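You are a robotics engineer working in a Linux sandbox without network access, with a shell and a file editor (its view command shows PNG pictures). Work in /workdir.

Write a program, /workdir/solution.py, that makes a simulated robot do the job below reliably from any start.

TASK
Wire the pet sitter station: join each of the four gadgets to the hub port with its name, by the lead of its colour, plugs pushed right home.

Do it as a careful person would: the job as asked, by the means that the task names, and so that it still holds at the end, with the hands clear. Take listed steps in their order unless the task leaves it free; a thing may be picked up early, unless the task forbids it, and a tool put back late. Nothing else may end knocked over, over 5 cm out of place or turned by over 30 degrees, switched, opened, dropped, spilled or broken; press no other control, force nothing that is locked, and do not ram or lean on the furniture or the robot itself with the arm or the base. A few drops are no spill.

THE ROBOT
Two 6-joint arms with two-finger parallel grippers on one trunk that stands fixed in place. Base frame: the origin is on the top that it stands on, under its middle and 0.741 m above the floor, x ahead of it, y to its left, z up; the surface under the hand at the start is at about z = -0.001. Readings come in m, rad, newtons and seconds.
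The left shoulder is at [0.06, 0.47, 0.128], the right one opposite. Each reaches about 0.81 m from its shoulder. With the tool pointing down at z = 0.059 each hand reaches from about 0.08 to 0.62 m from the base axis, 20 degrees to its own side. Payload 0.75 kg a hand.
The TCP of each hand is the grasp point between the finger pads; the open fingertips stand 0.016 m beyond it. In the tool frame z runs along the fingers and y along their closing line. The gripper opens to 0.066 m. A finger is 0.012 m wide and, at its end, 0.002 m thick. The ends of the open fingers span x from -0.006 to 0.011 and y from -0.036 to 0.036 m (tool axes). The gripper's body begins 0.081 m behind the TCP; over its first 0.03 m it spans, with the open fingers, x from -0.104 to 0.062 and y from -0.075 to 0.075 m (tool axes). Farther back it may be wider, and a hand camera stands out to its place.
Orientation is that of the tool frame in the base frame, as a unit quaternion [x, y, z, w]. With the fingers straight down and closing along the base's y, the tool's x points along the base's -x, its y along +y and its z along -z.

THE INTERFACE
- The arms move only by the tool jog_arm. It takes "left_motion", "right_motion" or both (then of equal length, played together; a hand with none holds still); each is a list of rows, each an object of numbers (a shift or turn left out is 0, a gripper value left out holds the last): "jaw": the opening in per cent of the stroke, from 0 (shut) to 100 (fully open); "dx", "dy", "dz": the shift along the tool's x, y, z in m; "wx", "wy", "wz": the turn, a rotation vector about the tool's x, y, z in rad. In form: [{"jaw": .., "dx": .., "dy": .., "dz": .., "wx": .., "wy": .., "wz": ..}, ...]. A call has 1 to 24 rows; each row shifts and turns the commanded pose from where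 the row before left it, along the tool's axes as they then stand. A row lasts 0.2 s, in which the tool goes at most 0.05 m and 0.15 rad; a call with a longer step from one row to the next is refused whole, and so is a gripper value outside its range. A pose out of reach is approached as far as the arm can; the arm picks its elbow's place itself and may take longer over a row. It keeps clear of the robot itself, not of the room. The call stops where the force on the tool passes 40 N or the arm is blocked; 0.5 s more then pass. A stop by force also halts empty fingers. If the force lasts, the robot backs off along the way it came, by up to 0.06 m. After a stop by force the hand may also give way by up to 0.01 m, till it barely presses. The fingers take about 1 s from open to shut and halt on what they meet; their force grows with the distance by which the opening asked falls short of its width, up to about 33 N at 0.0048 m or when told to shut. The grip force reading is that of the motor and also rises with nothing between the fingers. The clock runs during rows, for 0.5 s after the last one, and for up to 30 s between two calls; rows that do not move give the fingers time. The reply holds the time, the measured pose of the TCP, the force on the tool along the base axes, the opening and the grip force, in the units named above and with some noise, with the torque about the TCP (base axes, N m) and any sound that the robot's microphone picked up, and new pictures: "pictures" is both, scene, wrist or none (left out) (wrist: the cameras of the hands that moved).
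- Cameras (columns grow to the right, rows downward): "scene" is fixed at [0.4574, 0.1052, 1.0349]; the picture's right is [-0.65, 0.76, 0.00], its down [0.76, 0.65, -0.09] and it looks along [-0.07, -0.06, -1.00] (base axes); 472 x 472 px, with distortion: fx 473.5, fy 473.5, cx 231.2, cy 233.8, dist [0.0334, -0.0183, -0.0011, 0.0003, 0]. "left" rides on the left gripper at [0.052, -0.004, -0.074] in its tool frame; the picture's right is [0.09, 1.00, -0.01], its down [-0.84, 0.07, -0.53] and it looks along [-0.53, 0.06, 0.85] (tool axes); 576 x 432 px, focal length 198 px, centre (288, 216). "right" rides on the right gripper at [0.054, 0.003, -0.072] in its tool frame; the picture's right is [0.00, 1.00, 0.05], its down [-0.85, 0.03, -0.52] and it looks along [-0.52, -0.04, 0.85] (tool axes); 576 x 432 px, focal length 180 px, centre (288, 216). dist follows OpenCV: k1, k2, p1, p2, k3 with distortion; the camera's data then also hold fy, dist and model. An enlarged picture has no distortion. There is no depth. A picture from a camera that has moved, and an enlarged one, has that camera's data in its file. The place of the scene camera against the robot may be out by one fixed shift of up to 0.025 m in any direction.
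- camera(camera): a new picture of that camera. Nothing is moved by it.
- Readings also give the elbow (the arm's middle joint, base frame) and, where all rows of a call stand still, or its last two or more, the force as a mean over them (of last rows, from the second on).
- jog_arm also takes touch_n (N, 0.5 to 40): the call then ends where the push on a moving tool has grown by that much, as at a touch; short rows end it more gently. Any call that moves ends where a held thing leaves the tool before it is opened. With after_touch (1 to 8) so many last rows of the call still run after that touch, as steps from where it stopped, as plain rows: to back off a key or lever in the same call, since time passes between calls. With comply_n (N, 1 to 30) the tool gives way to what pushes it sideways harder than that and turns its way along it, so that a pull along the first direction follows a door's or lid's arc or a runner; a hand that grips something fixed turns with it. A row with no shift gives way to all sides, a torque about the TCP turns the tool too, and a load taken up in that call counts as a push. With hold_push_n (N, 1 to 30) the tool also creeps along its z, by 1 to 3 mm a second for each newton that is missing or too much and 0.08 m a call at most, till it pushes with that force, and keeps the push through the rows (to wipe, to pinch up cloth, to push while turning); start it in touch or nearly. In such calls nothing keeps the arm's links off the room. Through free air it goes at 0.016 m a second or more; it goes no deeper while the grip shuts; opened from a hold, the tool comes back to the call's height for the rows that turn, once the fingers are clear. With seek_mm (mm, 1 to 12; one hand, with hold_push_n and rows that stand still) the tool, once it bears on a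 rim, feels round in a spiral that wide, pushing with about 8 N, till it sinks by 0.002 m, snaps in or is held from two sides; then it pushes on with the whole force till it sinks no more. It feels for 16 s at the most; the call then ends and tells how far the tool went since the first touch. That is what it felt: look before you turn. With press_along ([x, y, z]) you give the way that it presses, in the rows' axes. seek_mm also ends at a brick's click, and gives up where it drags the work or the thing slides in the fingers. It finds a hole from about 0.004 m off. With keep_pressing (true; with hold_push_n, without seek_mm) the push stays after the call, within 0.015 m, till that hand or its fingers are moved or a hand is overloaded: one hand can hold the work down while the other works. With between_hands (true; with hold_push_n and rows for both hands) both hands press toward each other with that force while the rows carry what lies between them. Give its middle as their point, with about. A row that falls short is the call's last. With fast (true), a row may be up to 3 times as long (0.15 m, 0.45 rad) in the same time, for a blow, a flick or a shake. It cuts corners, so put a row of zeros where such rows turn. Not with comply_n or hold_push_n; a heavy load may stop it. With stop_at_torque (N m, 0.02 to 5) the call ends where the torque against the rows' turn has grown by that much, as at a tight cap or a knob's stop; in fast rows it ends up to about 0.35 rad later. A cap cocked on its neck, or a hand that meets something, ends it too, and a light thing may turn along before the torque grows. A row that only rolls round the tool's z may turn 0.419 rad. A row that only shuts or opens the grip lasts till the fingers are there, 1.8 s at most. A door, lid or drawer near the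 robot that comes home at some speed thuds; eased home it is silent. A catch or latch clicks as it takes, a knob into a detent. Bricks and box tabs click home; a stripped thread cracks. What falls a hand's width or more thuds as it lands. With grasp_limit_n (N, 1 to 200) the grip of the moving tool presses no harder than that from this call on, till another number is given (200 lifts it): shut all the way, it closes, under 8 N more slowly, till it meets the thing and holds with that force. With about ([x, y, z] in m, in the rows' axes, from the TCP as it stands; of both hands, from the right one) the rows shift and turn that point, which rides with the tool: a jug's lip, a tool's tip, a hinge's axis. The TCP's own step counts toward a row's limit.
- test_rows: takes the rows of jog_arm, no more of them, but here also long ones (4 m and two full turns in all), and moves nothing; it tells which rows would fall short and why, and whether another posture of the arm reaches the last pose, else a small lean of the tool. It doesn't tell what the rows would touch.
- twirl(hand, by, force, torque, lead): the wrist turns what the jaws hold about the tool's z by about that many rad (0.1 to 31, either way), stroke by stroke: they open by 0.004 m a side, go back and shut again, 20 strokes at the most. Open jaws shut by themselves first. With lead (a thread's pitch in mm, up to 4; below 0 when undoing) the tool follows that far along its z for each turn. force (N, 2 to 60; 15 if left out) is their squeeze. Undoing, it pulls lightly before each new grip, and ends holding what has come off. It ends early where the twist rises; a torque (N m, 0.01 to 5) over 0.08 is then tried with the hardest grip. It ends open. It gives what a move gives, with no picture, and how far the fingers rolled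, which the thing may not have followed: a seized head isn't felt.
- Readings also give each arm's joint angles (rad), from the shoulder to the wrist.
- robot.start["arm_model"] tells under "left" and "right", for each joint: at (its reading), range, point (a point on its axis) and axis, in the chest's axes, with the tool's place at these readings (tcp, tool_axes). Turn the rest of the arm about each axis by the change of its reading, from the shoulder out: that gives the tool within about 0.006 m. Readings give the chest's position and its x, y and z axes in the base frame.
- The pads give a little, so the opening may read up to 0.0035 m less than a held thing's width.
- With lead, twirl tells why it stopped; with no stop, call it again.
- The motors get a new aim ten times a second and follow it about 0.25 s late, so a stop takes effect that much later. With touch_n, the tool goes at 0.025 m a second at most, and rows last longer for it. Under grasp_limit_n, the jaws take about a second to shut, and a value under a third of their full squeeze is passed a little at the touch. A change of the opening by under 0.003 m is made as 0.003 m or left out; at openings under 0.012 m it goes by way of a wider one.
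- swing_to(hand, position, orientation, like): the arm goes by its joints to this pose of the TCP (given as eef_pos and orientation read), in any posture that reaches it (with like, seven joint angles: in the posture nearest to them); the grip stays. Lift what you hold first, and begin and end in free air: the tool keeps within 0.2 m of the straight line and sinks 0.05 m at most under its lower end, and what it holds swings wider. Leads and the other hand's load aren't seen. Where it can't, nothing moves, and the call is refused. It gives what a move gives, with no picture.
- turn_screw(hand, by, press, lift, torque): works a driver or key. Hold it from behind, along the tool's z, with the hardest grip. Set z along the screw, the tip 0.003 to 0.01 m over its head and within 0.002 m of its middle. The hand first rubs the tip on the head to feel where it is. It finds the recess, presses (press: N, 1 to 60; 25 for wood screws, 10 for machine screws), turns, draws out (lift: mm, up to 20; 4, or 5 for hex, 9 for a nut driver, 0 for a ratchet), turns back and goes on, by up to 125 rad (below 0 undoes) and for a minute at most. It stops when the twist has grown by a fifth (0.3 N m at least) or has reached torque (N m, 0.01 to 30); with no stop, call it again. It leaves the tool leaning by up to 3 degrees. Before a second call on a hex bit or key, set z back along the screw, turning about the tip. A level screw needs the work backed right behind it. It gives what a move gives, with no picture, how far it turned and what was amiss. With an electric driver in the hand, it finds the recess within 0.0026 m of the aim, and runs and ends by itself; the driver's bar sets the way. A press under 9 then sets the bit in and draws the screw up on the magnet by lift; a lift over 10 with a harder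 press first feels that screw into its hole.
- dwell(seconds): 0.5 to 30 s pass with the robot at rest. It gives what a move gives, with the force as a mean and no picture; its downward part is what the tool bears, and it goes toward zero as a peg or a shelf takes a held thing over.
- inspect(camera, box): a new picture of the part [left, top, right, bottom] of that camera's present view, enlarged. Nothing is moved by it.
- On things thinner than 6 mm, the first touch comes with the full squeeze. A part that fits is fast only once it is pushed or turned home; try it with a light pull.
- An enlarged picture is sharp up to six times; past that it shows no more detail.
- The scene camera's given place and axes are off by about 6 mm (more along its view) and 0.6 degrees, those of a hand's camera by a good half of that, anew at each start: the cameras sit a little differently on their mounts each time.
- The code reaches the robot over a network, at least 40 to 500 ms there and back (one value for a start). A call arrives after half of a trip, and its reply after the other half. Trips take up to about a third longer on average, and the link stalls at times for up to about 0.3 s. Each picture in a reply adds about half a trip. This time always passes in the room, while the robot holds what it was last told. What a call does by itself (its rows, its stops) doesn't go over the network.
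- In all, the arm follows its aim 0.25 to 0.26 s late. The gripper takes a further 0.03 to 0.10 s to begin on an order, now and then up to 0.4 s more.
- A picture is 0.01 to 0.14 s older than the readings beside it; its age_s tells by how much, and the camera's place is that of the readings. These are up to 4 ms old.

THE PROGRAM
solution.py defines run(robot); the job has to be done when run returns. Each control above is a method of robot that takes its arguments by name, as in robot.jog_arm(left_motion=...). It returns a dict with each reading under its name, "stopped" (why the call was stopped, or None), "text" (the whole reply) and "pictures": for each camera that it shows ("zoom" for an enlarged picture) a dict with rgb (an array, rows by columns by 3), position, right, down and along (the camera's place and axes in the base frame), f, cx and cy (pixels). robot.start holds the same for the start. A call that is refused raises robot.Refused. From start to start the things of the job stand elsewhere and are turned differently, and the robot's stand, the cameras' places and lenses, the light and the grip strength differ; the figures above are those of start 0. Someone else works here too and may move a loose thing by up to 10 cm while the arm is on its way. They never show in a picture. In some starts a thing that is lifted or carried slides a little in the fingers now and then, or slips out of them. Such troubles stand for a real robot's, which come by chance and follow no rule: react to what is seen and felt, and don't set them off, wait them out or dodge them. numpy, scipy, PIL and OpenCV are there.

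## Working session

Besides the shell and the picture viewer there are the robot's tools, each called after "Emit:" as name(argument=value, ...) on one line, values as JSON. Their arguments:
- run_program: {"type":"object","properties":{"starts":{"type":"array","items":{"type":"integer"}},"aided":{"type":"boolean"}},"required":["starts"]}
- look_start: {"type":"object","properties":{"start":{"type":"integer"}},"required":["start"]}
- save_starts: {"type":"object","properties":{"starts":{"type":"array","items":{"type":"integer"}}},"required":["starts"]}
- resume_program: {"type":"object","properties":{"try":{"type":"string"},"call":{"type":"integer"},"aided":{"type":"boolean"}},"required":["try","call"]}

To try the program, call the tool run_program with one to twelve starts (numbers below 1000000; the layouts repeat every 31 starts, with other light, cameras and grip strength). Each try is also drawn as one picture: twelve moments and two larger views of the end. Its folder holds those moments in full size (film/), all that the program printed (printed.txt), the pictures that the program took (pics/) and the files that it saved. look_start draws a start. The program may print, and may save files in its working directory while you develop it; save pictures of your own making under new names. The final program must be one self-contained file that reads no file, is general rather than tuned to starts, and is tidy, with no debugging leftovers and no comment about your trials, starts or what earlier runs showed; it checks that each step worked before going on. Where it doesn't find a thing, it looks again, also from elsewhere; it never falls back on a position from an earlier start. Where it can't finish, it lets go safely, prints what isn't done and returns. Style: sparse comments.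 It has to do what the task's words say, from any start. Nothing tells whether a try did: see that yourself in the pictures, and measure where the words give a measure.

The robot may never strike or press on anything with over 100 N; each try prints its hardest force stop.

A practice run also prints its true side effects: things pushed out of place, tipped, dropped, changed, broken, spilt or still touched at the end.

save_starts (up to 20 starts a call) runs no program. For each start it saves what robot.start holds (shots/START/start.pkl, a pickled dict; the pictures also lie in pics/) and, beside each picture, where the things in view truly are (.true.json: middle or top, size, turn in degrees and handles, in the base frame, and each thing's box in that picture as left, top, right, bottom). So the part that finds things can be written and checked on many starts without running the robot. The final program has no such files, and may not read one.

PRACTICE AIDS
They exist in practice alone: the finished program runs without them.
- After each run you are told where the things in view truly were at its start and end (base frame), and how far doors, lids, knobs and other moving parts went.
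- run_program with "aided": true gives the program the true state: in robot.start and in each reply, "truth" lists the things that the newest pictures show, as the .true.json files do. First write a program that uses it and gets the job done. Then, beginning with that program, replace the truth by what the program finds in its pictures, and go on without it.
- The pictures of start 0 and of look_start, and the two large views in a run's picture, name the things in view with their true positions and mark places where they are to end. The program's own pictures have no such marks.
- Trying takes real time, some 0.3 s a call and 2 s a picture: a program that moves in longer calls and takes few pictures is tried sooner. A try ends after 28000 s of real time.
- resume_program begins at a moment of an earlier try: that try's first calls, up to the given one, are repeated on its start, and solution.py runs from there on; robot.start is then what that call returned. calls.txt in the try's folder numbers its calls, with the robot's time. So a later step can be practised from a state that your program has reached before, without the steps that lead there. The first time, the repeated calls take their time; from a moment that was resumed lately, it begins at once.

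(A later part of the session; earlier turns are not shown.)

Emit:
run_program(starts=[25,16,4,0,19,27,2,21], aided=true)

```text
start 25: the program ran to its end; ended at 1133 s after 575 calls; force stops 0; side effects: none; picture: runs/019_start25/film.png
truly, at the start (base frame, m): green lead middle [0.451, -0.278, 0.006]; green plug middle [0.353, -0.372, 0.01], turned 114.0 degrees; green plug middle [0.341, -0.232, 0.01], turned 78.0 degrees; black lead middle [0.442, -0.049, 0.006]; black plug middle [0.364, -0.154, 0.01], turned 135.0 degrees; black plug middle [0.343, -0.055, 0.01], turned 139.0 degrees; blue lead middle [0.458, 0.119, 0.006]; blue plug middle [0.352, 0.017, 0.01], turned 132.0 degrees; blue plug middle [0.372, 0.14, 0.01], turned 122.0 degrees; red lead middle [0.442, 0.286, 0.006]; red plug middle [0.317, 0.224, 0.01], turned 105.0 degrees; red plug middle [0.363, 0.378, 0.01], turned 64.0 degrees; pet sitter station middle [0.216, 0.023, 0.059], turned 89.0 degrees; wiring board middle [0.336, 0.021, -0.001], turned 89.0 degrees
truly, at the end (base frame, m): green lead middle [0.341, -0.053, 0.026]; green plug middle [0.268, -0.042, 0.041], turned 89.0 degrees; green plug middle [0.267, -0.134, 0.041], turned 90.0 degrees; black lead middle [0.355, 0.132, 0.027]; black plug middle [0.272, 0.043, 0.041], turned 86.0 degrees; black plug middle [0.276, 0.273, 0.041], turned 86.0 degrees; blue lead middle [0.343, -0.084, 0.023]; blue plug middle [0.266, -0.228, 0.041], turned 91.0 degrees; blue plug middle [0.27, 0.002, 0.041], turned 91.0 degrees; red lead middle [0.378, 0.125, 0.022]; red plug middle [0.273, 0.087, 0.041], turned 89.0 degrees; red plug middle [0.275, 0.176, 0.041], turned 88.0 degrees; tea towel middle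 [0.605, -0.744, 0.136], its own corners [[0.774, -0.854, 0.134], [0.773, -0.85, 0.136], [0.766, -0.851, 0.137], [0.761, -0.851, 0.139]], 27% lying open
All four leads are plugged in.

start 16: the program ran to its end; ended at 1150 s after 663 calls; force stops 0; side effects: none; picture: runs/019_start16/film.png
truly, at the start (base frame, m): green lead middle [0.347, -0.325, 0.006]; green plug middle [0.224, -0.318, 0.01], turned 21.0 degrees; green plug middle [0.331, -0.197, 0.01], turned 23.0 degrees; black lead middle [0.431, -0.075, 0.006]; black plug middle [0.307, -0.082, 0.01], turned 67.0 degrees; black plug middle [0.356, 0.01, 0.01], turned 81.0 degrees; blue lead middle [0.455, 0.145, 0.006]; blue plug middle [0.334, 0.08, 0.01], turned 77.0 degrees; blue plug middle [0.38, 0.227, 0.01], turned 117.0 degrees; red lead middle [0.451, 0.36, 0.006]; red plug middle [0.337, 0.26, 0.01], turned 112.0 degrees; red plug middle [0.363, 0.447, 0.01], turned 103.0 degrees; pet sitter station middle [0.191, 0.057, 0.061], turned 84.0 degrees; wiring board middle [0.311, 0.045, -0.002], turned 84.0 degrees
truly, at the end (base frame, m): green lead middle [0.305, -0.109, 0.03]; green plug middle [0.24, -0.016, 0.042], turned 83.0 degrees; green plug middle [0.23, -0.111, 0.042], turned 84.0 degrees; black lead middle [0.356, 0.185, 0.025]; black plug middle [0.252, 0.074, 0.041], turned 85.0 degrees; black plug middle [0.277, 0.312, 0.041], turned 82.0 degrees; blue lead middle [0.324, -0.097, 0.02]; blue plug middle [0.221, -0.209, 0.042], turned 85.0 degrees; blue plug middle [0.245, 0.028, 0.042], turned 82.0 degrees; red lead middle [0.365, 0.147, 0.021]; red plug middle [0.257, 0.117, 0.041], turned 82.0 degrees; red plug middle [0.266, 0.211,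 0.042], turned 85.0 degrees; ironing board middle [0.594, -0.755, -0.308], turned 174.0 degrees
All four leads are plugged in.

start 4: the program ran to its end; ended at 907 s after 556 calls; force stops 0; side effects: none; picture: runs/019_start4/film.png
truly, at the start (base frame, m): green lead middle [0.462, -0.282, 0.005]; green plug middle [0.311, -0.303, 0.009], turned 109.0 degrees; green plug middle [0.417, -0.211, 0.009], turned 75.0 degrees; black lead middle [0.478, -0.045, 0.005]; black plug middle [0.404, -0.136, 0.009], turned 92.0 degrees; black plug middle [0.364, -0.02, 0.009], turned 133.0 degrees; blue lead middle [0.496, 0.15, 0.005]; blue plug middle [0.39, 0.087, 0.009], turned 126.0 degrees; blue plug middle [0.422, 0.146, 0.009], turned 146.0 degrees; red lead middle [0.511, 0.322, 0.005]; red plug middle [0.377, 0.233, 0.009], turned 114.0 degrees; red plug middle [0.452, 0.429, 0.009], turned 79.0 degrees; pet sitter station middle [0.262, 0.049, 0.058], turned 84.0 degrees; wiring board middle [0.381, 0.037, -0.003], turned 84.0 degrees
truly, at the end (base frame, m): green lead middle [0.385, -0.11, 0.024]; green plug middle [0.309, -0.021, 0.039], turned 84.0 degrees; green plug middle [0.301, -0.113, 0.039], turned 85.0 degrees; black lead middle [0.422, 0.169, 0.02]; black plug middle [0.32, 0.065, 0.039], turned 86.0 degrees; black plug middle [0.342, 0.294, 0.039], turned 83.0 degrees; blue lead middle [0.395, -0.103, 0.021]; blue plug middle [0.291, -0.207, 0.039], turned 87.0 degrees; blue plug middle [0.314, 0.021, 0.039], turned 82.0 degrees; red lead middle [0.431, 0.137, 0.019]; red plug middle [0.324, 0.107, 0.039], turned 84.0 degrees; red plug middle [0.333, 0.197, 0.039], turned 85.0 degrees
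All four leads are plugged in.

start 0: the program ran to its end; ended at 1120 s after 621 calls; force stops 0; side effects: none; picture: runs/019_start0/film.png
truly, at the start (base frame, m): green lead middle [0.493, -0.222, 0.012]; green plug middle [0.383, -0.309, 0.016], turned 95.0 degrees; green plug middle [0.405, -0.195, 0.016], turned 130.0 degrees; black lead middle [0.519, -0.008, 0.012]; black plug middle [0.452, -0.112, 0.016], turned 95.0 degrees; black plug middle [0.393, 0.048, 0.016], turned 120.0 degrees; blue lead middle [0.519, 0.151, 0.012]; blue plug middle [0.423, 0.09, 0.016], turned 89.0 degrees; blue plug middle [0.397, 0.217, 0.016], turned 78.0 degrees; red lead middle [0.498, 0.35, 0.012]; red plug middle [0.396, 0.263, 0.016], turned 104.0 degrees; red plug middle [0.39, 0.398, 0.016], turned 96.0 degrees; pet sitter station middle [0.31, 0.06, 0.067], turned 89.0 degrees; wiring board middle [0.43, 0.058, 0.004], turned 89.0 degrees
truly, at the end (base frame, m): green lead middle [0.448, -0.093, 0.032]; green plug middle [0.365, -0.009, 0.048], turned 88.0 degrees; green plug middle [0.364, -0.106, 0.048], turned 90.0 degrees; black lead middle [0.461, 0.197, 0.028]; black plug middle [0.369, 0.082, 0.048], turned 91.0 degrees; black plug middle [0.373, 0.323, 0.048], turned 88.0 degrees; blue lead middle [0.457, -0.086, 0.029]; blue plug middle [0.363, -0.206, 0.048], turned 91.0 degrees; blue plug middle [0.367, 0.035, 0.048], turned 87.0 degrees; red lead middle [0.475, 0.169, 0.027]; red plug middle [0.37, 0.126, 0.047], turned 88.0 degrees; red plug middle [0.371, 0.221, 0.048], turned 90.0 degrees; tea towel middle [0.615, -0.729, 0.141], its own corners [[0.777, -0.848, 0.139], [0.776, -0.844, 0.141], [0.769, -0.845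, 0.142], [0.764, -0.845, 0.144]], 27% lying open
All four leads are plugged in.

start 19: the program ran to its end; ended at 1011 s after 565 calls; force stops 0; side effects: none; picture: runs/019_start19/film.png
truly, at the start (base frame, m): green lead middle [0.65, -0.223, 0.004]; green plug middle [0.588, -0.318, 0.008], turned 149.0 degrees; green plug middle [0.528, -0.232, 0.008], turned 120.0 degrees; black lead middle [0.615, -0.061, 0.004]; black plug middle [0.523, -0.118, 0.008], turned 57.0 degrees; black plug middle [0.515, -0.022, 0.008], turned 124.0 degrees; blue lead middle [0.689, 0.159, 0.003]; blue plug middle [0.586, 0.075, 0.008], turned 100.0 degrees; blue plug middle [0.578, 0.22, 0.008], turned 87.0 degrees; red lead middle [0.584, 0.355, 0.004]; red plug middle [0.508, 0.268, 0.008], turned 105.0 degrees; red plug middle [0.453, 0.426, 0.008], turned 74.0 degrees; pet sitter station middle [0.43, 0.026, 0.059], turned 94.0 degrees; wiring board middle [0.55, 0.034, -0.004], turned 94.0 degrees
truly, at the end (base frame, m): green lead middle [0.651, -0.223, 0.004]; green plug middle [0.586, -0.318, 0.008], turned 144.0 degrees; green plug middle [0.528, -0.23, 0.008], turned 119.0 degrees; black lead middle [0.615, -0.06, 0.004]; black plug middle [0.522, -0.117, 0.008], turned 60.0 degrees; black plug middle [0.514, -0.02, 0.008], turned 120.0 degrees; blue lead middle [0.624, 0.108, 0.004]; blue plug middle [0.517, 0.016, 0.008], turned 99.0 degrees; blue plug middle [0.522, 0.17, 0.008], turned 105.0 degrees; red lead middle [0.589, 0.367, 0.004]; red plug middle [0.537, 0.239, 0.008], turned 132.0 degrees; red plug middle [0.453, 0.428, 0.008], turned 82.0 degrees
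Trying again: the left camera does not find the ports.
Trying again: the left camera does not find the ports.
Trying again: the left camera does not find the ports.
Trying again: the left camera does not find the ports.
Trying again: the left camera does not find the ports.
Trying again: the left camera does not find the ports.
Trying again: the left camera does not find the ports.
Trying again: the left camera does not find the ports.
Trying again: the left camera does not find the ports.
Trying again: the left camera does not find the ports.
Trying again: the left camera does not find the ports.
Trying again: the left camera does not find the ports.
Trying again: the left camera does not find the ports.
Trying again: the left camera does not find the ports.
Trying again: right arm stopped: stopped in row 4 (right hand): the arm was blocked (hand on something outside); the commanded pose is now the measured one.
Trying again: right arm stopped: stopped in row 4 (right hand): the arm was blocked (hand on something outside); the commanded pose is now the measured one.
Trying again: right arm stopped: stopped in row 1 (right hand): the arm was blocked (hand on something outside); the commanded pose is now the measured one.
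Trying again: right arm stopped: stopped in row 4 (right hand): the arm was blocked (hand on something outside); the commanded pose is now the measured one.
Trying again: right arm stopped: stopped in row 4 (right hand): the arm was blocked (hand on something outside); the commanded pose is now the measured one.
Trying again: the black plug is not where it was.
Trying again: the black plug is not where it was.
Not done: the blue lead is not in the gadget's CAMERA port.
Not done: the green lead is not in the gadget's SPEAKER port.
Not done: the green lead is not in the hub's SPEAKER port.
Not done: the blue lead is not in the hub's CAMERA port.
Not done: the black lead is not in the hub's TREATS port.
Not done: the red lead is not in the hub's LASER port.
Not done: the red lead is not in the gadget's LASER port.
Not done: the black lead is not in the gadget's TREATS port.

start 27: the program ran to its end; ended at 2398 s after 1441 calls; force stops 0; side effects: none; picture: runs/019_start27/film.png
truly, at the start (base frame, m): green lead middle [0.705, -0.255, 0.01]; green plug middle [0.616, -0.335, 0.014], turned 65.0 degrees; green plug middle [0.603, -0.185, 0.014], turned 123.0 degrees; black lead middle [0.627, -0.027, 0.01]; black plug middle [0.525, -0.14, 0.014], turned 117.0 degrees; black plug middle [0.574, -0.03, 0.014], turned 159.0 degrees; blue lead middle [0.624, 0.105, 0.012]; blue plug middle [0.538, 0.028, 0.015], turned 63.0 degrees; blue plug middle [0.516, 0.218, 0.014], turned 66.0 degrees; red lead middle [0.556, 0.386, 0.01]; red plug middle [0.509, 0.261, 0.014], turned 141.0 degrees; red plug middle [0.432, 0.418, 0.014], turned 134.0 degrees; pet sitter station middle [0.411, 0.009, 0.063], turned 101.0 degrees; wiring board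 middle [0.529, 0.031, 0.002], turned 101.0 degrees
truly, at the end (base frame, m): green lead middle [0.541, -0.137, 0.031]; green plug middle [0.447, -0.067, 0.045], turned 100.0 degrees; green plug middle [0.465, -0.158, 0.044], turned 102.0 degrees; black lead middle [0.502, 0.146, 0.024]; black plug middle [0.433, 0.018, 0.044], turned 103.0 degrees; black plug middle [0.39, 0.244, 0.044], turned 99.0 degrees; blue lead middle [0.53, -0.13, 0.032]; blue plug middle [0.441, -0.025, 0.045], turned 98.0 degrees; blue plug middle [0.484, -0.25, 0.045], turned 103.0 degrees; red lead middle [0.517, 0.12, 0.024]; red plug middle [0.425, 0.06, 0.044], turned 101.0 degrees; red plug middle [0.408, 0.148, 0.045], turned 101.0 degrees
Trying again: no clean grip on the blue plug.
Trying again: the blue plug does not go in.
Trying again: the green plug sits askew in the fingers.
All four leads are plugged in.

start 2: the program ran to its end; ended at 1382 s after 753 calls; force stops 0; side effects: none; picture: runs/019_start2/film.png
truly, at the start (base frame, m): green lead middle [0.625, -0.3, 0.007]; green plug middle [0.555, -0.402, 0.011], turned 97.0 degrees; green plug middle [0.498, -0.197, 0.011], turned 58.0 degrees; black lead middle [0.608, -0.031, 0.007]; black plug middle [0.526, -0.097, 0.011], turned 113.0 degrees; black plug middle [0.483, 0.027, 0.011], turned 91.0 degrees; blue lead middle [0.584, 0.104, 0.007]; blue plug middle [0.485, 0.044, 0.011], turned 94.0 degrees; blue plug middle [0.474, 0.119, 0.011], turned 105.0 degrees; red lead middle [0.536, 0.306, 0.007]; red plug middle [0.502, 0.194, 0.011], turned 79.0 degrees; red plug middle [0.393, 0.405, 0.011], turned 76.0 degrees; pet sitter station middle [0.373, 0.003, 0.059],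 turned 94.0 degrees; wiring board middle [0.493, 0.012, -0.001], turned 94.0 degrees
truly, at the end (base frame, m): green lead middle [0.522, -0.122, 0.026]; green plug middle [0.433, -0.055, 0.041], turned 94.0 degrees; green plug middle [0.441, -0.145, 0.041], turned 95.0 degrees; black lead middle [0.513, 0.147, 0.023]; black plug middle [0.43, 0.031, 0.04], turned 98.0 degrees; black plug middle [0.411, 0.258, 0.041], turned 93.0 degrees; blue lead middle [0.533, -0.113, 0.022]; blue plug middle [0.449, -0.239, 0.041], turned 96.0 degrees; blue plug middle [0.431, -0.012, 0.041], turned 93.0 degrees; red lead middle [0.51, 0.159, 0.022]; red plug middle [0.425, 0.073, 0.041], turned 94.0 degrees; red plug middle [0.418, 0.161, 0.041], turned 95.0 degrees
All four leads are plugged in.

start 21: the program ran to its end; ended at 1586 s after 842 calls; force stops 0; side effects: none; picture: runs/019_start21/film.png
truly, at the start (base frame, m): green lead middle [0.592, -0.254, 0.011]; green plug middle [0.492, -0.27, 0.015], turned 64.0 degrees; green plug middle [0.483, -0.208, 0.015], turned 105.0 degrees; black lead middle [0.631, -0.032, 0.011]; black plug middle [0.546, -0.085, 0.015], turned 61.0 degrees; black plug middle [0.519, 0.057, 0.015], turned 90.0 degrees; blue lead middle [0.605, 0.161, 0.011]; blue plug middle [0.514, 0.089, 0.015], turned 90.0 degrees; blue plug middle [0.502, 0.174, 0.015], turned 136.0 degrees; red lead middle [0.576, 0.404, 0.011]; red plug middle [0.505, 0.253, 0.015], turned 148.0 degrees; red plug middle [0.489, 0.445, 0.015], turned 142.0 degrees; pet sitter station middle [0.401, 0.057, 0.067], turned 90.0 degrees; wiring board middle [0.521, 0.057, 0.003], turned 90.0 degrees
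truly, at the end (base frame, m): green lead middle [0.53, -0.073, 0.031]; green plug middle [0.443, -0.008, 0.048], turned 87.0 degrees; green plug middle [0.439, -0.105, 0.048], turned 88.0 degrees; black lead middle [0.543, 0.195, 0.028]; black plug middle [0.449, 0.084, 0.048], turned 89.0 degrees; black plug middle [0.459, 0.327, 0.047], turned 87.0 degrees; blue lead middle [0.534, -0.086, 0.03]; blue plug middle [0.437, -0.205, 0.048], turned 90.0 degrees; blue plug middle [0.445, 0.037, 0.048], turned 85.0 degrees; red lead middle [0.557, 0.182, 0.026]; red plug middle [0.451, 0.129, 0.047], turned 88.0 degrees; red plug middle [0.455, 0.224, 0.048], turned 89.0 degrees
All four leads are plugged in.
```

```bash
cd /workdir && ls && wc -l p/*.py && ./lg 019_start19 | head -150
```

```text
a1.py
a10.py
a11.py
a12.py
a13.py
a14.py
a15.py
a16.py
a17.py
a18.py
a19.py
a2.py
a20.py
a3.py
a4.py
a5.py
a6.py
a7.py
a8.py
a9.py
camfit.pkl
e.py
ed.py
faces.pkl
glyph.pkl
lg
mk
mont.py
old
p
pics
rs.py
runs
shots
show.py
solution.py
src
start0
u2.py
util.py
v
x3.py
  121 p/1geo.py
  129 p/2model.py
  238 p/3vision.py
  196 p/4scene.py
  182 p/5hand.py
  323 p/6plan.py
  337 p/7job.py
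   33 p/rec.py
   70 p/x1.py
    9 p/x2.py
 1638 total
## 019_start19
11 bearings right [-1.9 2 5.5] [0.7 -2.1 1.5]
16 face 0.46 [0 0 0 0 0 -0]
18 face 0.49 [0 0 0 0 0 -0]
20 face 0.50 [0 0 0 0 0 -0]
20 !! the left camera does not find the ports
28 face 0.46 [0 0 0 0 0 -0]
30 face 0.48 [0 0 0 0 0 0]
32 face 0.51 [0 0 0 0 0 0]
32 !! the left camera does not find the ports
40 face 0.46 [0 0 0 0 0 0]
42 face 0.48 [0 0 0 0 0 0]
44 face 0.49 [0 0 0 0 0 -0]
44 !! the left camera does not find the ports
52 face 0.46 [0 0 0 0 0 0]
54 face 0.48 [0 0 0 0 0 -0]
56 face 0.43 [0 0 0 0 0 0]
56 !! the left camera does not find the ports
64 face 0.47 [0 0 0 0 0 0]
66 face 0.48 [0 0 0 0 0 -0]
68 face 0.47 [0 0 0 0 0 0]
68 !! the left camera does not find the ports
76 face 0.47 [0 0 0 0 0 0]
78 face 0.50 [0 0 0 0 0 0]
80 face 0.40 [0 0 0 0 0 -0]
80 !! the left camera does not find the ports
88 face 0.45 [0 0 0 0 0 0]
90 face 0.47 [0 0 0 0 0 -0]
92 face 0.41 [0 0 0 0 0 0]
92 !! the left camera does not find the ports
100 face 0.45 [0 0 0 0 0 0]
102 face 0.47 [0 0 0 0 0 -0]
104 face 0.44 [0 0 0 0 0 0]
104 !! the left camera does not find the ports
112 face 0.45 [0 0 0 0 0 -0]
114 face 0.47 [0 0 0 0 0 0]
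116 face 0.44 [0 0 0 0 0 -0]
116 !! the left camera does not find the ports
124 face 0.44 [0 0 0 0 0 0]
126 face 0.45 [0 0 0 0 0 -0]
128 face 0.44 [0 0 0 0 0 0]
128 !! the left camera does not find the ports
136 face 0.47 [0 0 0 0 0 -0]
138 face 0.49 [0 0 0 0 0 0]
140 face 0.48 [0 0 0 0 0 0]
140 !! the left camera does not find the ports
148 face 0.48 [0 0 0 0 0 0]
150 face 0.47 [0 0 0 0 0 0]
152 face 0.40 [0 0 0 0 0 0]
152 !! the left camera does not find the ports
160 face 0.45 [0 0 0 0 0 0]
162 face 0.46 [0 0 0 0 0 -0]
164 face 0.41 [0 0 0 0 0 -0]
164 !! the left camera does not find the ports
172 face 0.46 [0 0 0 0 0 -0]
174 face 0.49 [0 0 0 0 0 0]
176 face 0.39 [0 0 0 0 0 0]
176 !! the left camera does not find the ports
184 bearings left [-5.2 2.5 6.7] [-2.9 -0.6 2.2]
186 == shove 89 right [-0.1 1 0]
202 == shove 89 right [-0.1 1 0]
218 == shove 89 right [-0.1 1 0]
234 == shove 89 right [-0.1 1 0]
250 == shove 89 right [-0.1 1 0]
259 !! right arm stopped: stopped in row 4 (right hand): the arm was blocked (hand on something outside); the commanded pose is now the measured one
266 == shove 88 right [-0.1 1 0]
275 !! right arm stopped: stopped in row 4 (right hand): the arm was blocked (hand on something outside); the commanded pose is now the measured one
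282 == shove 88 right [-0.1 1 0]
298 == shove 88 right [-0.1 1 0]
308 !! right arm stopped: stopped in row 1 (right hand): the arm was blocked (hand on something outside); the commanded pose is now the measured one
315 == shove 88 right [-0.1 1 0]
331 == shove 88 right [-0.1 1 0]
347 == shove 87 right [-0.1 1 0]
356 !! right arm stopped: stopped in row 4 (right hand): the arm was blocked (hand on something outside); the commanded pose is now the measured one
363 == shove 87 right [-0.1 1 0]
379 == shove 87 right [-0.1 1 0]
395 == shove 87 right [-0.1 1 0]
404 !! right arm stopped: stopped in row 4 (right hand): the arm was blocked (hand on something outside); the commanded pose is now the measured one
411 == shove 87 right [-0.1 1 0]
427 == shove 86 right [-0.1 1 0]
443 == shove 86 right [-0.1 1 0]
459 == blue3 (103,183,-4) Lr8/>(55,133,40)
462 face 0.00 [0 0 0 0 0 0]
473 held 0.80 [-4 0 0 1 4 2] in 0/34 w-1.2 up1?[2 -1 -0]
480 laid [0 0 -2 0 0 0] [1 -1 1]
488 == blue0 (101,35,6) L12x-18/x-10>(30,-20,0)
504 held 0.68 [-3 0 2 5 -13 1] in 38/26 w-0.1 up4[3 2 3]
511 laid [3 0 -4 -1 1 -0] [-2 3 2]
519 == red5 (33,234,6) L-16/>(70,187,60)
522 face 0.55 [0 0 0 0 0 0]
531 held 0.90 [0 0 0 1 1 -0] in 0/35 w-1.2 up0?[-1 1 -0]
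537 laid [0 0 -2 0 0 0] [-1 1 4]
544 == black7 (23,-63,26) Rr20x10/x-10>(70,-87,80)
547 face 0.11 [0 0 0 0 0 0]
548 plug 0.66 [20 -1 -17 -2 14 -0]
550 plug 0.48 [-2 1 5 0 0 1]
550 !! the black plug is not where it was
556 == black7 (23,-63,26) Rr20x10/x-10>(70,-87,80)
559 face 0.11 [0 0 0 0 0 0]
560 plug 0.57 [19 -4 10 31 -16 -4]
562 plug 0.24 [0 0 1 0 0 1]
562 !! the black plug is not where it was
```

```bash
cd /workdir && cat p/7job.py
```

```text
# ---------------------------------------------------------------- the job

class Job:
    ROUNDS = 36
    HOLDING_FORCE = 28
    LOOKING_OPENING = 0.036
    OVERSHOOT = 0.074

    def __init__(self, robot):
        self.scene = Scene(robot)
        self.hands = left, right = [Hand(robot, name) for name in SIDE]
        left.partner, right.partner = right, left
        self.planner = Planner(self.scene, self.hands)
        self.filled = self.scene.filled
        self.held = self.home = self.place = None
        self.lost = list(self.hands)

    def height(self, z):
        return self.scene.station[2, 3] + z

    def locate(self, hand, view, y, spread, within):
        """Set the hand's pose right by the marks on the station's face."""
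        station = self.scene.station
        guess = inv(hand.pose @ hand.mount) @ station
        for index in self.filled:
            if (guess @ self.scene.port(index) @ shift(0.042))[2, 3] > 0.04:
                view.hide(guess @ self.scene.port(index), plug_parts(PORTS[index][0], self.scene.scale), view.focal / 80)
        seen, quality = fit_face(view, guess, self.scene.scale, y, spread, within)
        mark(TS=seen, s=self.scene.scale); was = hand.pose  #DBG
        if quality > 0.65:
            hand.seen_at(station @ inv(seen) @ inv(hand.mount))
        say('#' * bool(quality > 0.65) + 'face %.2f' % quality, six(inv(was) @ hand.pose))  #DBG
        return quality > 0.65

    def take_bearings(self, hand):
        for y in np.array([0.22, 0.27, 0.16]) * -hand.side:
            hand.travel(self.scene.station @ shift(0.08, y, 0.09) @ turn('x', np.pi), self.height(0.18))
            if self.locate(hand, hand.look(), y, spread_of(12, 3), 35):
                say('bearings', hand.name, hand.offset / MM, six(hand.tilt)[3:])  #DBG
                return hand.park()
        raise Setback(f'the {hand.name} camera does not find the ports')

    def slide_station(self, place, tolerance):
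        """Give the station one push toward a place, unless it stands near enough."""
        length, hand, tool, direction = self.planner.shove(place)
        if length < tolerance:
            return False
        tool, direction = self.scene.station @ tool, self.scene.station[:3, :3] @ direction
        say('== shove %d' % (length / MM), hand.name, direction)  #DBG
        hand.travel(shift(*-0.025 * direction) @ tool, self.height(0.18), 0)
        free = hand.force
        for _ in range(int(length / 0.012) + 12):
            error = tool[:3, 3] + (length - 0.004) * direction - hand.pose[:3, 3]
            say('#shove', error / MM, hand.force - free)  #DBG
            if error @ direction < 0.002 or norm(hand.force - free) > 25 or hand.overshoot(hand.aim) > 0.06:
                break
            hand.carry_on(0.5 * (error - direction * (error @ direction)) + direction * min(error @ direction, 0.012), 2)
        hand.relax()
        hand.move(shift(*-0.025 * direction) @ hand.pose, 0.008)
        return True

    def see_plug(self, step, plug, fitting, spread, within):
        """Where the lying plug is, as the hand's camera sees it."""
        hand = step.hand
        view = hand.look(apply(plug, box((-15 - within, 45 + within), (-12 - within, 12 + within), (0,)) * MM))
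        view.hide_other_leads(step.colour)
        camera = hand.pose @ hand.mount
        seen, quality = fitting(view, inv(camera) @ plug, self.scene.scale, step.colour, spread, within)
        mark(TP=seen, col=step.colour, s=self.scene.scale); d = six(inv(plug) @ camera @ seen); say('#' * bool(quality > 0.7 and abs(d).max() < 10) + 'plug %.2f' % quality, d.round())  #DBG
        if quality < 0.5:
            raise Setback(f'the {step.colour} plug is not where it was')
        return camera @ seen

    def see_held(self, step):
        """Check that the plug is in the fingers, and note how."""
        hand = step.hand
        view = hand.look(apply(hand.pose @ self.held, box((-22, 52), (-20, 20), (0,)) * MM))
        seen, quality = fit_tilted_plug(view, inv(hand.mount) @ self.held, self.scene.scale, step.colour,
                                        spread_of((4, 1, 2), (5, 6, 2)), 10, (0,))
        mark(TP=seen, col=step.colour, s=self.scene.scale); say('held %.2f' % quality, six(shift(-0.023) @ step.grip @ hand.mount @ seen @ shift(0.023)).round(), self.gripped)  #DBG
        if quality < 0.5 or hand.opening < 0.008:
            raise Setback(f'the {step.colour} plug does not show in the fingers')
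        self.held = hand.mount @ seen

    def pick(self, step):
        hand, plug = step.hand, self.scene.station @ step.plug
        grasp, width = step.take @ step.grip, WIDTH[step.colour] * MM * self.scene.scale
        _, along, opening = self.planner.way_in(step.plug, step.colour, grasp)
        hand.travel(shift(z=0.04) @ plug @ grasp, self.height(0.17), self.LOOKING_OPENING)
        located = self.locate(hand, hand.look(), step.plug[1, 3], spread_of(5, 2), 14)
        seen = self.see_plug(step, plug, fit_tilted_plug, spread_of((7, 7, 4 if located else 6), (4, 4, 6)), 18)
        hand.move(shift(z=0.02) @ levelled(seen) @ grasp, 0.007)
        seen = self.see_plug(step, seen, fit_plug, spread_of(3, 4), 6)
        raised = levelled(seen)[2, 3] - plug[2, 3]
        plug = levelled(seen)
        hand.play([hand.aim], opening)
        hand.run_up(shift(z=0.016) @ plug @ shift(along) @ grasp, (0, 0, 0.008), 0.0015)
        hand.carry_on((0, 0, (plug @ grasp - hand.pose)[2, 3]), 4)
        if along or abs(step.take[2, 1]) > 0.1:
            hand.jaws(width + 0.01)
        for _ in range(3):
            error = (inv(plug) @ hand.pose @ inv(grasp) @ shift(0.023))[:3, 3] - (0.023, 0, 0)
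            say('#at', error / MM, hand.force)  #DBG
            if (abs(error) < (0.002, 0.003, 0.0015)).all():
                break
            hand.move(plug @ grasp, 0.005)
        hand.jaws(0)
        self.held = inv(step.grip)
        self.gripped = 'in %d/%d w%+.1f up%d%s' % (along / MM, opening / MM, (hand.opening - width) / MM, raised / MM, '' if located else '?') + str((error / MM).round())  #DBG
        if not -0.006 < hand.opening - width < 0.0015:
            hand.look(); say(self.gripped)  #DBG
            self.release(step)
            raise Setback(f'no clean grip on the {step.colour} plug')
        if abs(seen[2, 0]) > np.sin(8 * DEG):
            hand.move(shift(z=-max(raised, 0) - 0.004) @ plug @ grasp, 0.005)
        hand.move(shift(z=0.025) @ plug @ grasp, 0.008)
        self.see_held(step)

    def carry(self, step, goal):
        """Take the held plug there, low and in short stretches, stopping if its lead catches."""
        hand, station = step.hand, self.scene.station
        height = self.planner.clear_height(inv(station) @ hand.pose, inv(station) @ goal)
        start, end = [shift(z=max(self.height(height) - T[2, 3], 0)) @ T for T in (hand.pose, goal)]
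        count = int(norm((end - start)[:3, 3]) / 0.06) + 1
        trail = []  #DBG
        for stop in [blend(start, end, t) for t in np.linspace(0, 1, count + 1)] + [goal]:
            hand.move(stop)
            trail.append('%d/%d' % (norm((hand.pose - stop)[:3, 3]) / MM, norm(hand.force[:2])))  #DBG
            if hand.opening < 0.008:
                raise Setback(f'the {step.colour} plug slipped out')
            if norm((hand.pose - stop)[:3, 3]) > 0.022:
                raise Setback(f'the {step.colour} lead caught')
        say('#carry %d' % (height / MM), *trail)  #DBG

    def release(self, step):
        self.held = None
        step.hand.jaws(WIDTH[step.colour] * MM + 0.012)
        step.hand.move(shift(z=0.04) @ step.hand.pose, 0.01)

    def lay_down(self, step):
        hand, goal = step.hand, self.scene.station @ step.spot @ step.leave @ step.grip
        self.carry(step, shift(z=0.025) @ goal)
        self.locate(hand, hand.look(), step.spot[1, 3], spread_of(5, 2), 14)
        hand.move(shift(z=0.012) @ goal, 0.006)
        hand.move(goal, 0.005)
        say('laid', six(inv(goal) @ hand.pose).round(), hand.force.round())  #DBG
        self.release(step)

    def steady_station(self, step):
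        """The other hand presses the station down, or it would slide away from the plug."""
        hand = step.hand.partner
        goal = self.scene.station @ self.planner.hold(hand, self.scene.port(step.port) @ step.leave @ step.grip, step.port)
        hand.travel(shift(z=0.02) @ goal, self.height(0.18), 0)
        free = hand.force
        for _ in range(12):
            hand.carry_on((0, 0, -0.007), 1)
            if hand.force[2] - free[2] > 7:
                break
        else:
            raise Setback("the station's top is not where it was")
        self.press_down(hand)
        say('#held down', (hand.pose - goal)[:3, 3] / MM, hand.force)  #DBG

    def press_down(self, hand):
        for _ in range(3):
            if hand.force[2] < self.HOLDING_FORCE - 4:
                hand.play([hand.aim + hand.strain(0.8 * (hand.force - (0, 0, self.HOLDING_FORCE)))] * 3)

    def tip_of(self, step):
        return self.held @ shift(-TIP_LENGTH[step.colour] * MM * self.scene.scale)

    def see_tip(self, step, within=6):
        """The pose of the held plug's tip in the port's frame, from one picture of both."""
        hand, scale, port = step.hand, self.scene.scale, self.scene.station @ self.scene.port(step.port)
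        margin = 14 + within
        view = hand.look(np.vstack([apply(port, box((0,), (-margin, margin), (-margin, margin + 7)) * MM),
                                    apply(hand.pose @ self.held, box((0, 44), (-10, 10), (0,)) * MM)]))
        seen, quality = fit_tilted_plug(view, inv(hand.mount) @ self.held, scale, step.colour,
                                        spread_of((3, 1, 3), (2, 5, 2)), within, (0,))
        mark(TP=seen, col=step.colour, s=self.scene.scale); self.quality = quality  #DBG
        if quality < 0.45 or hand.opening < 0.008:
            raise Setback(f'the {step.colour} plug does not show in the fingers')
        self.held = hand.mount @ seen
        view.hide(seen, plug_parts(step.colour, scale), view.per_mm(seen, np.zeros(3)))
        if not self.locate(hand, view, PORTS[step.port][1] * MM * scale, spread_of(within / 3, (within / 8) ** 2), within + 2):
            raise Setback('the port does not show')
        return inv(port) @ hand.pose @ self.tip_of(step)

    def facing(self, step, place, pitch=0, yaw=0):
        """The tool's pose that holds the plug straight, or so much askew, with its tip at a place in the port's frame."""
        tip = self.scene.port(step.port) @ shift(*place) @ turn('y', pitch) @ turn('z', yaw) @ step.leave
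        return self.scene.station @ tip @ inv(self.tip_of(step))

    def line_up(self, step, aim):
        """Bring the tip just in front of the hole, aim (y, z) off its middle."""
        hand, axes = step.hand, self.scene.station[:3, :3]
        hand.move(self.facing(step, np.r_[0.009, aim]), 0.005)
        self.see_tip(step)
        for _ in range(4):
            hand.run_up(self.facing(step, np.r_[0.003, aim]), 0.006 * axes[:, 0], 0.0005)
            tip = self.see_tip(step)
            say('#line %.2f' % self.quality, six(tip), six(step.grip @ self.held))  #DBG
            if norm(tip[1:3, 3] - aim) < 0.0006:
                break
        say(' line%d %.2f' % (_, self.quality), six(tip), '%d' % (norm(to_wrist(hand.side, hand.read)) / MM))  #DBG
        return tip

    def push(self, step, tip):
        """Push ever harder, rocking the plug so that it cannot jam, till it snaps home. Returns whether it did."""
        hand, axes = step.hand, self.scene.station[:3, :3]
        length = TIP_LENGTH[step.colour] * MM * self.scene.scale
        free, line = hand.force, hand.pose @ self.tip_of(step)
        hand.carry_on(-(tip[0, 3] + 0.004) * axes[:, 0], 4)
        tip, snapped = self.see_tip(step), False
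        trail = ['%.1f,%.1f,%.1f' % tuple(tip[:3, 3] / MM)]  #DBG
        for force in (4, 7, 10, 13, 16, 19, 22, 25, 28, 31):
            drift = (hand.pose @ self.tip_of(step) - line)[:3, 3] @ axes
            wanted = free + axes @ np.r_[force, np.clip(1500 * drift[1:], -4, 4)]
            full = hand.aim + hand.strain(0.9 * (hand.force - wanted)) - hand.angles
            # The robot takes a lasting overshoot of 0.08 m for a blocked arm; more is given only for a moment.
            share = min(self.OVERSHOOT / hand.overshoot(hand.angles + full), 1)
            aims = [hand.angles + share * full] * 3
            if force > 7:
                rocking = np.array([(0, 0), (-2.5, 0), (-2.5, 1.5), (0, 1.5), (2.5, 0), (2.5, -1.5), (0, -1.5), (-1, 0), (0, 0)]) * DEG
                aims = [hand.onward(self.facing(step, tip[:3, 3], *askew), 1)[-1] + share * full for askew in rocking]
            heard = [hand.play([(hand.aim + aims[0]) / 2] + aims + aims[-1:] * 2).get('heard')]
            if share < 1 and 'snap' not in str(heard):
                heard.append(hand.play([hand.aim + (1 - share) * full, hand.aim, hand.aim]).get('heard'))
            snapped |= 'snap' in str(heard)
            tip = self.see_tip(step)
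            trail.append('%d%s:%.1f' % (force, 'p' * (len(heard) > 1), tip[0, 3] / MM) + '*' * snapped)  #DBG
            say('#push', force, six(tip), (hand.force - free) @ axes, '%d' % (hand.overshoot(hand.aim) / MM), heard)  #DBG
            home = tip[0, 3] + length < (0.0025 if snapped else 0.0005 if force >= 25 else -1)
            if home or force >= 13 and tip[0, 3] > -0.002 or norm(tip[1:3, 3]) > 0.004:
                break
        say(' push', ' '.join(trail), home)  #DBG
        hand.relax()
        return home

    def plug_in(self, step):
        hand = step.hand
        tools = inv(self.scene.station) @ np.stack([self.facing(step, (x, 0, 0)) for x in (0.004, -TIP_LENGTH[step.colour] * MM)])
        if (self.planner.effort(hand, tools) + self.planner.crowding(tools, 0.018)).max() > 8:
            raise Setback(f'the {step.colour} plug sits askew in the fingers')
        self.carry(step, self.facing(step, (0.025, 0, 0.003)))
        self.see_tip(step, 14)
        self.steady_station(step)
        for aim in np.array([(0, 0), (0, -1), (0, 1), (0, 0)]) * MM:
            self.see_tip(step)
            if self.push(step, self.line_up(step, aim)):
                self.filled.add(step.port)
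                return self.release(step)
            self.withdraw(step)
        raise Setback(f'the {step.colour} plug does not go in')

    def withdraw(self, step):
        hand = step.hand
        for _ in range(5):
            gap = (inv(self.scene.station @ self.scene.port(step.port)) @ hand.pose @ self.tip_of(step))[:3, 3]
            if gap[0] > 0.004 or norm(gap[1:]) > 0.02:
                break
            if not np.array_equal(hand.partner.aim, hand.PARK):
                self.press_down(hand.partner)
            hand.carry_on((0.012 - gap[0]) * self.scene.station[:3, 0], 4)
            if _: say('withdraw', gap / MM)  #DBG

    def stand_clear(self, step=None):
        """Lay down a plug that is still held and take both hands away."""
        if self.held is not None:
            with suppress(Setback):
                if step.hand.opening > 0.005:
                    step.hand.relax()
                    self.withdraw(step)
                    self.lay_down(self.planner.resting_place(step, inv(self.scene.station) @ step.hand.pose @ self.held))
            if self.held is not None:
                with suppress(Setback):
                    self.release(step)
        for hand in (step.hand, step.hand.partner) if step else self.hands:
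            for _ in range(3):
                with suppress(Setback):
                    hand.park()
                    break

    def work(self):
        self.stand_clear()
        shoves = 0
        for _ in range(self.ROUNDS):
            step = None
            try:
                self.scene.survey()
                snapshot(self)  #DBG
                while self.lost:
                    self.take_bearings(self.lost[-1])
                    self.lost.pop()
                if self.home is None:
                    self.home, self.place = self.scene.station, self.planner.working_place()
                if len(self.filled) == len(PORTS):
                    self.place = self.home
                if shoves < 12 and self.slide_station(self.place, 0.012 if len(self.filled) % len(PORTS) == 0 else 0.025):
                    shoves += 1
                else:
                    step = self.planner.next_step()
                    if step is None:
                        break
                    say('==', describe(step))  #DBG
                    self.pick(step)
                    if step.spot is None:
                        self.plug_in(step)
                    else:
                        self.lay_down(step)
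            except Setback as setback:
                print(f'Trying again: {setback}.')
                say('!!', setback)  #DBG
                self.planner.setbacks += [step] if step else []
                if len(self.planner.setbacks) > MAXFAIL: break  #DBG
            self.stand_clear(step)

    def report(self):
        missing = [index for index in range(len(PORTS)) if index not in self.filled]
        for index in missing:
            colour, y = PORTS[index]
            print(f"Not done: the {colour} lead is not in the {'hub' if abs(y) < 100 else 'gadget'}'s {LABEL[colour][0]} port.")
        if not missing:
            print('All four leads are plugged in.')


def run(robot):
    robot = begin(robot)  #DBG
    job = Job(robot)
    robot.hands = job.hands  #DBG
    try:
        job.work()
    finally:
        robot.save()  #DBG
        job.report()
```

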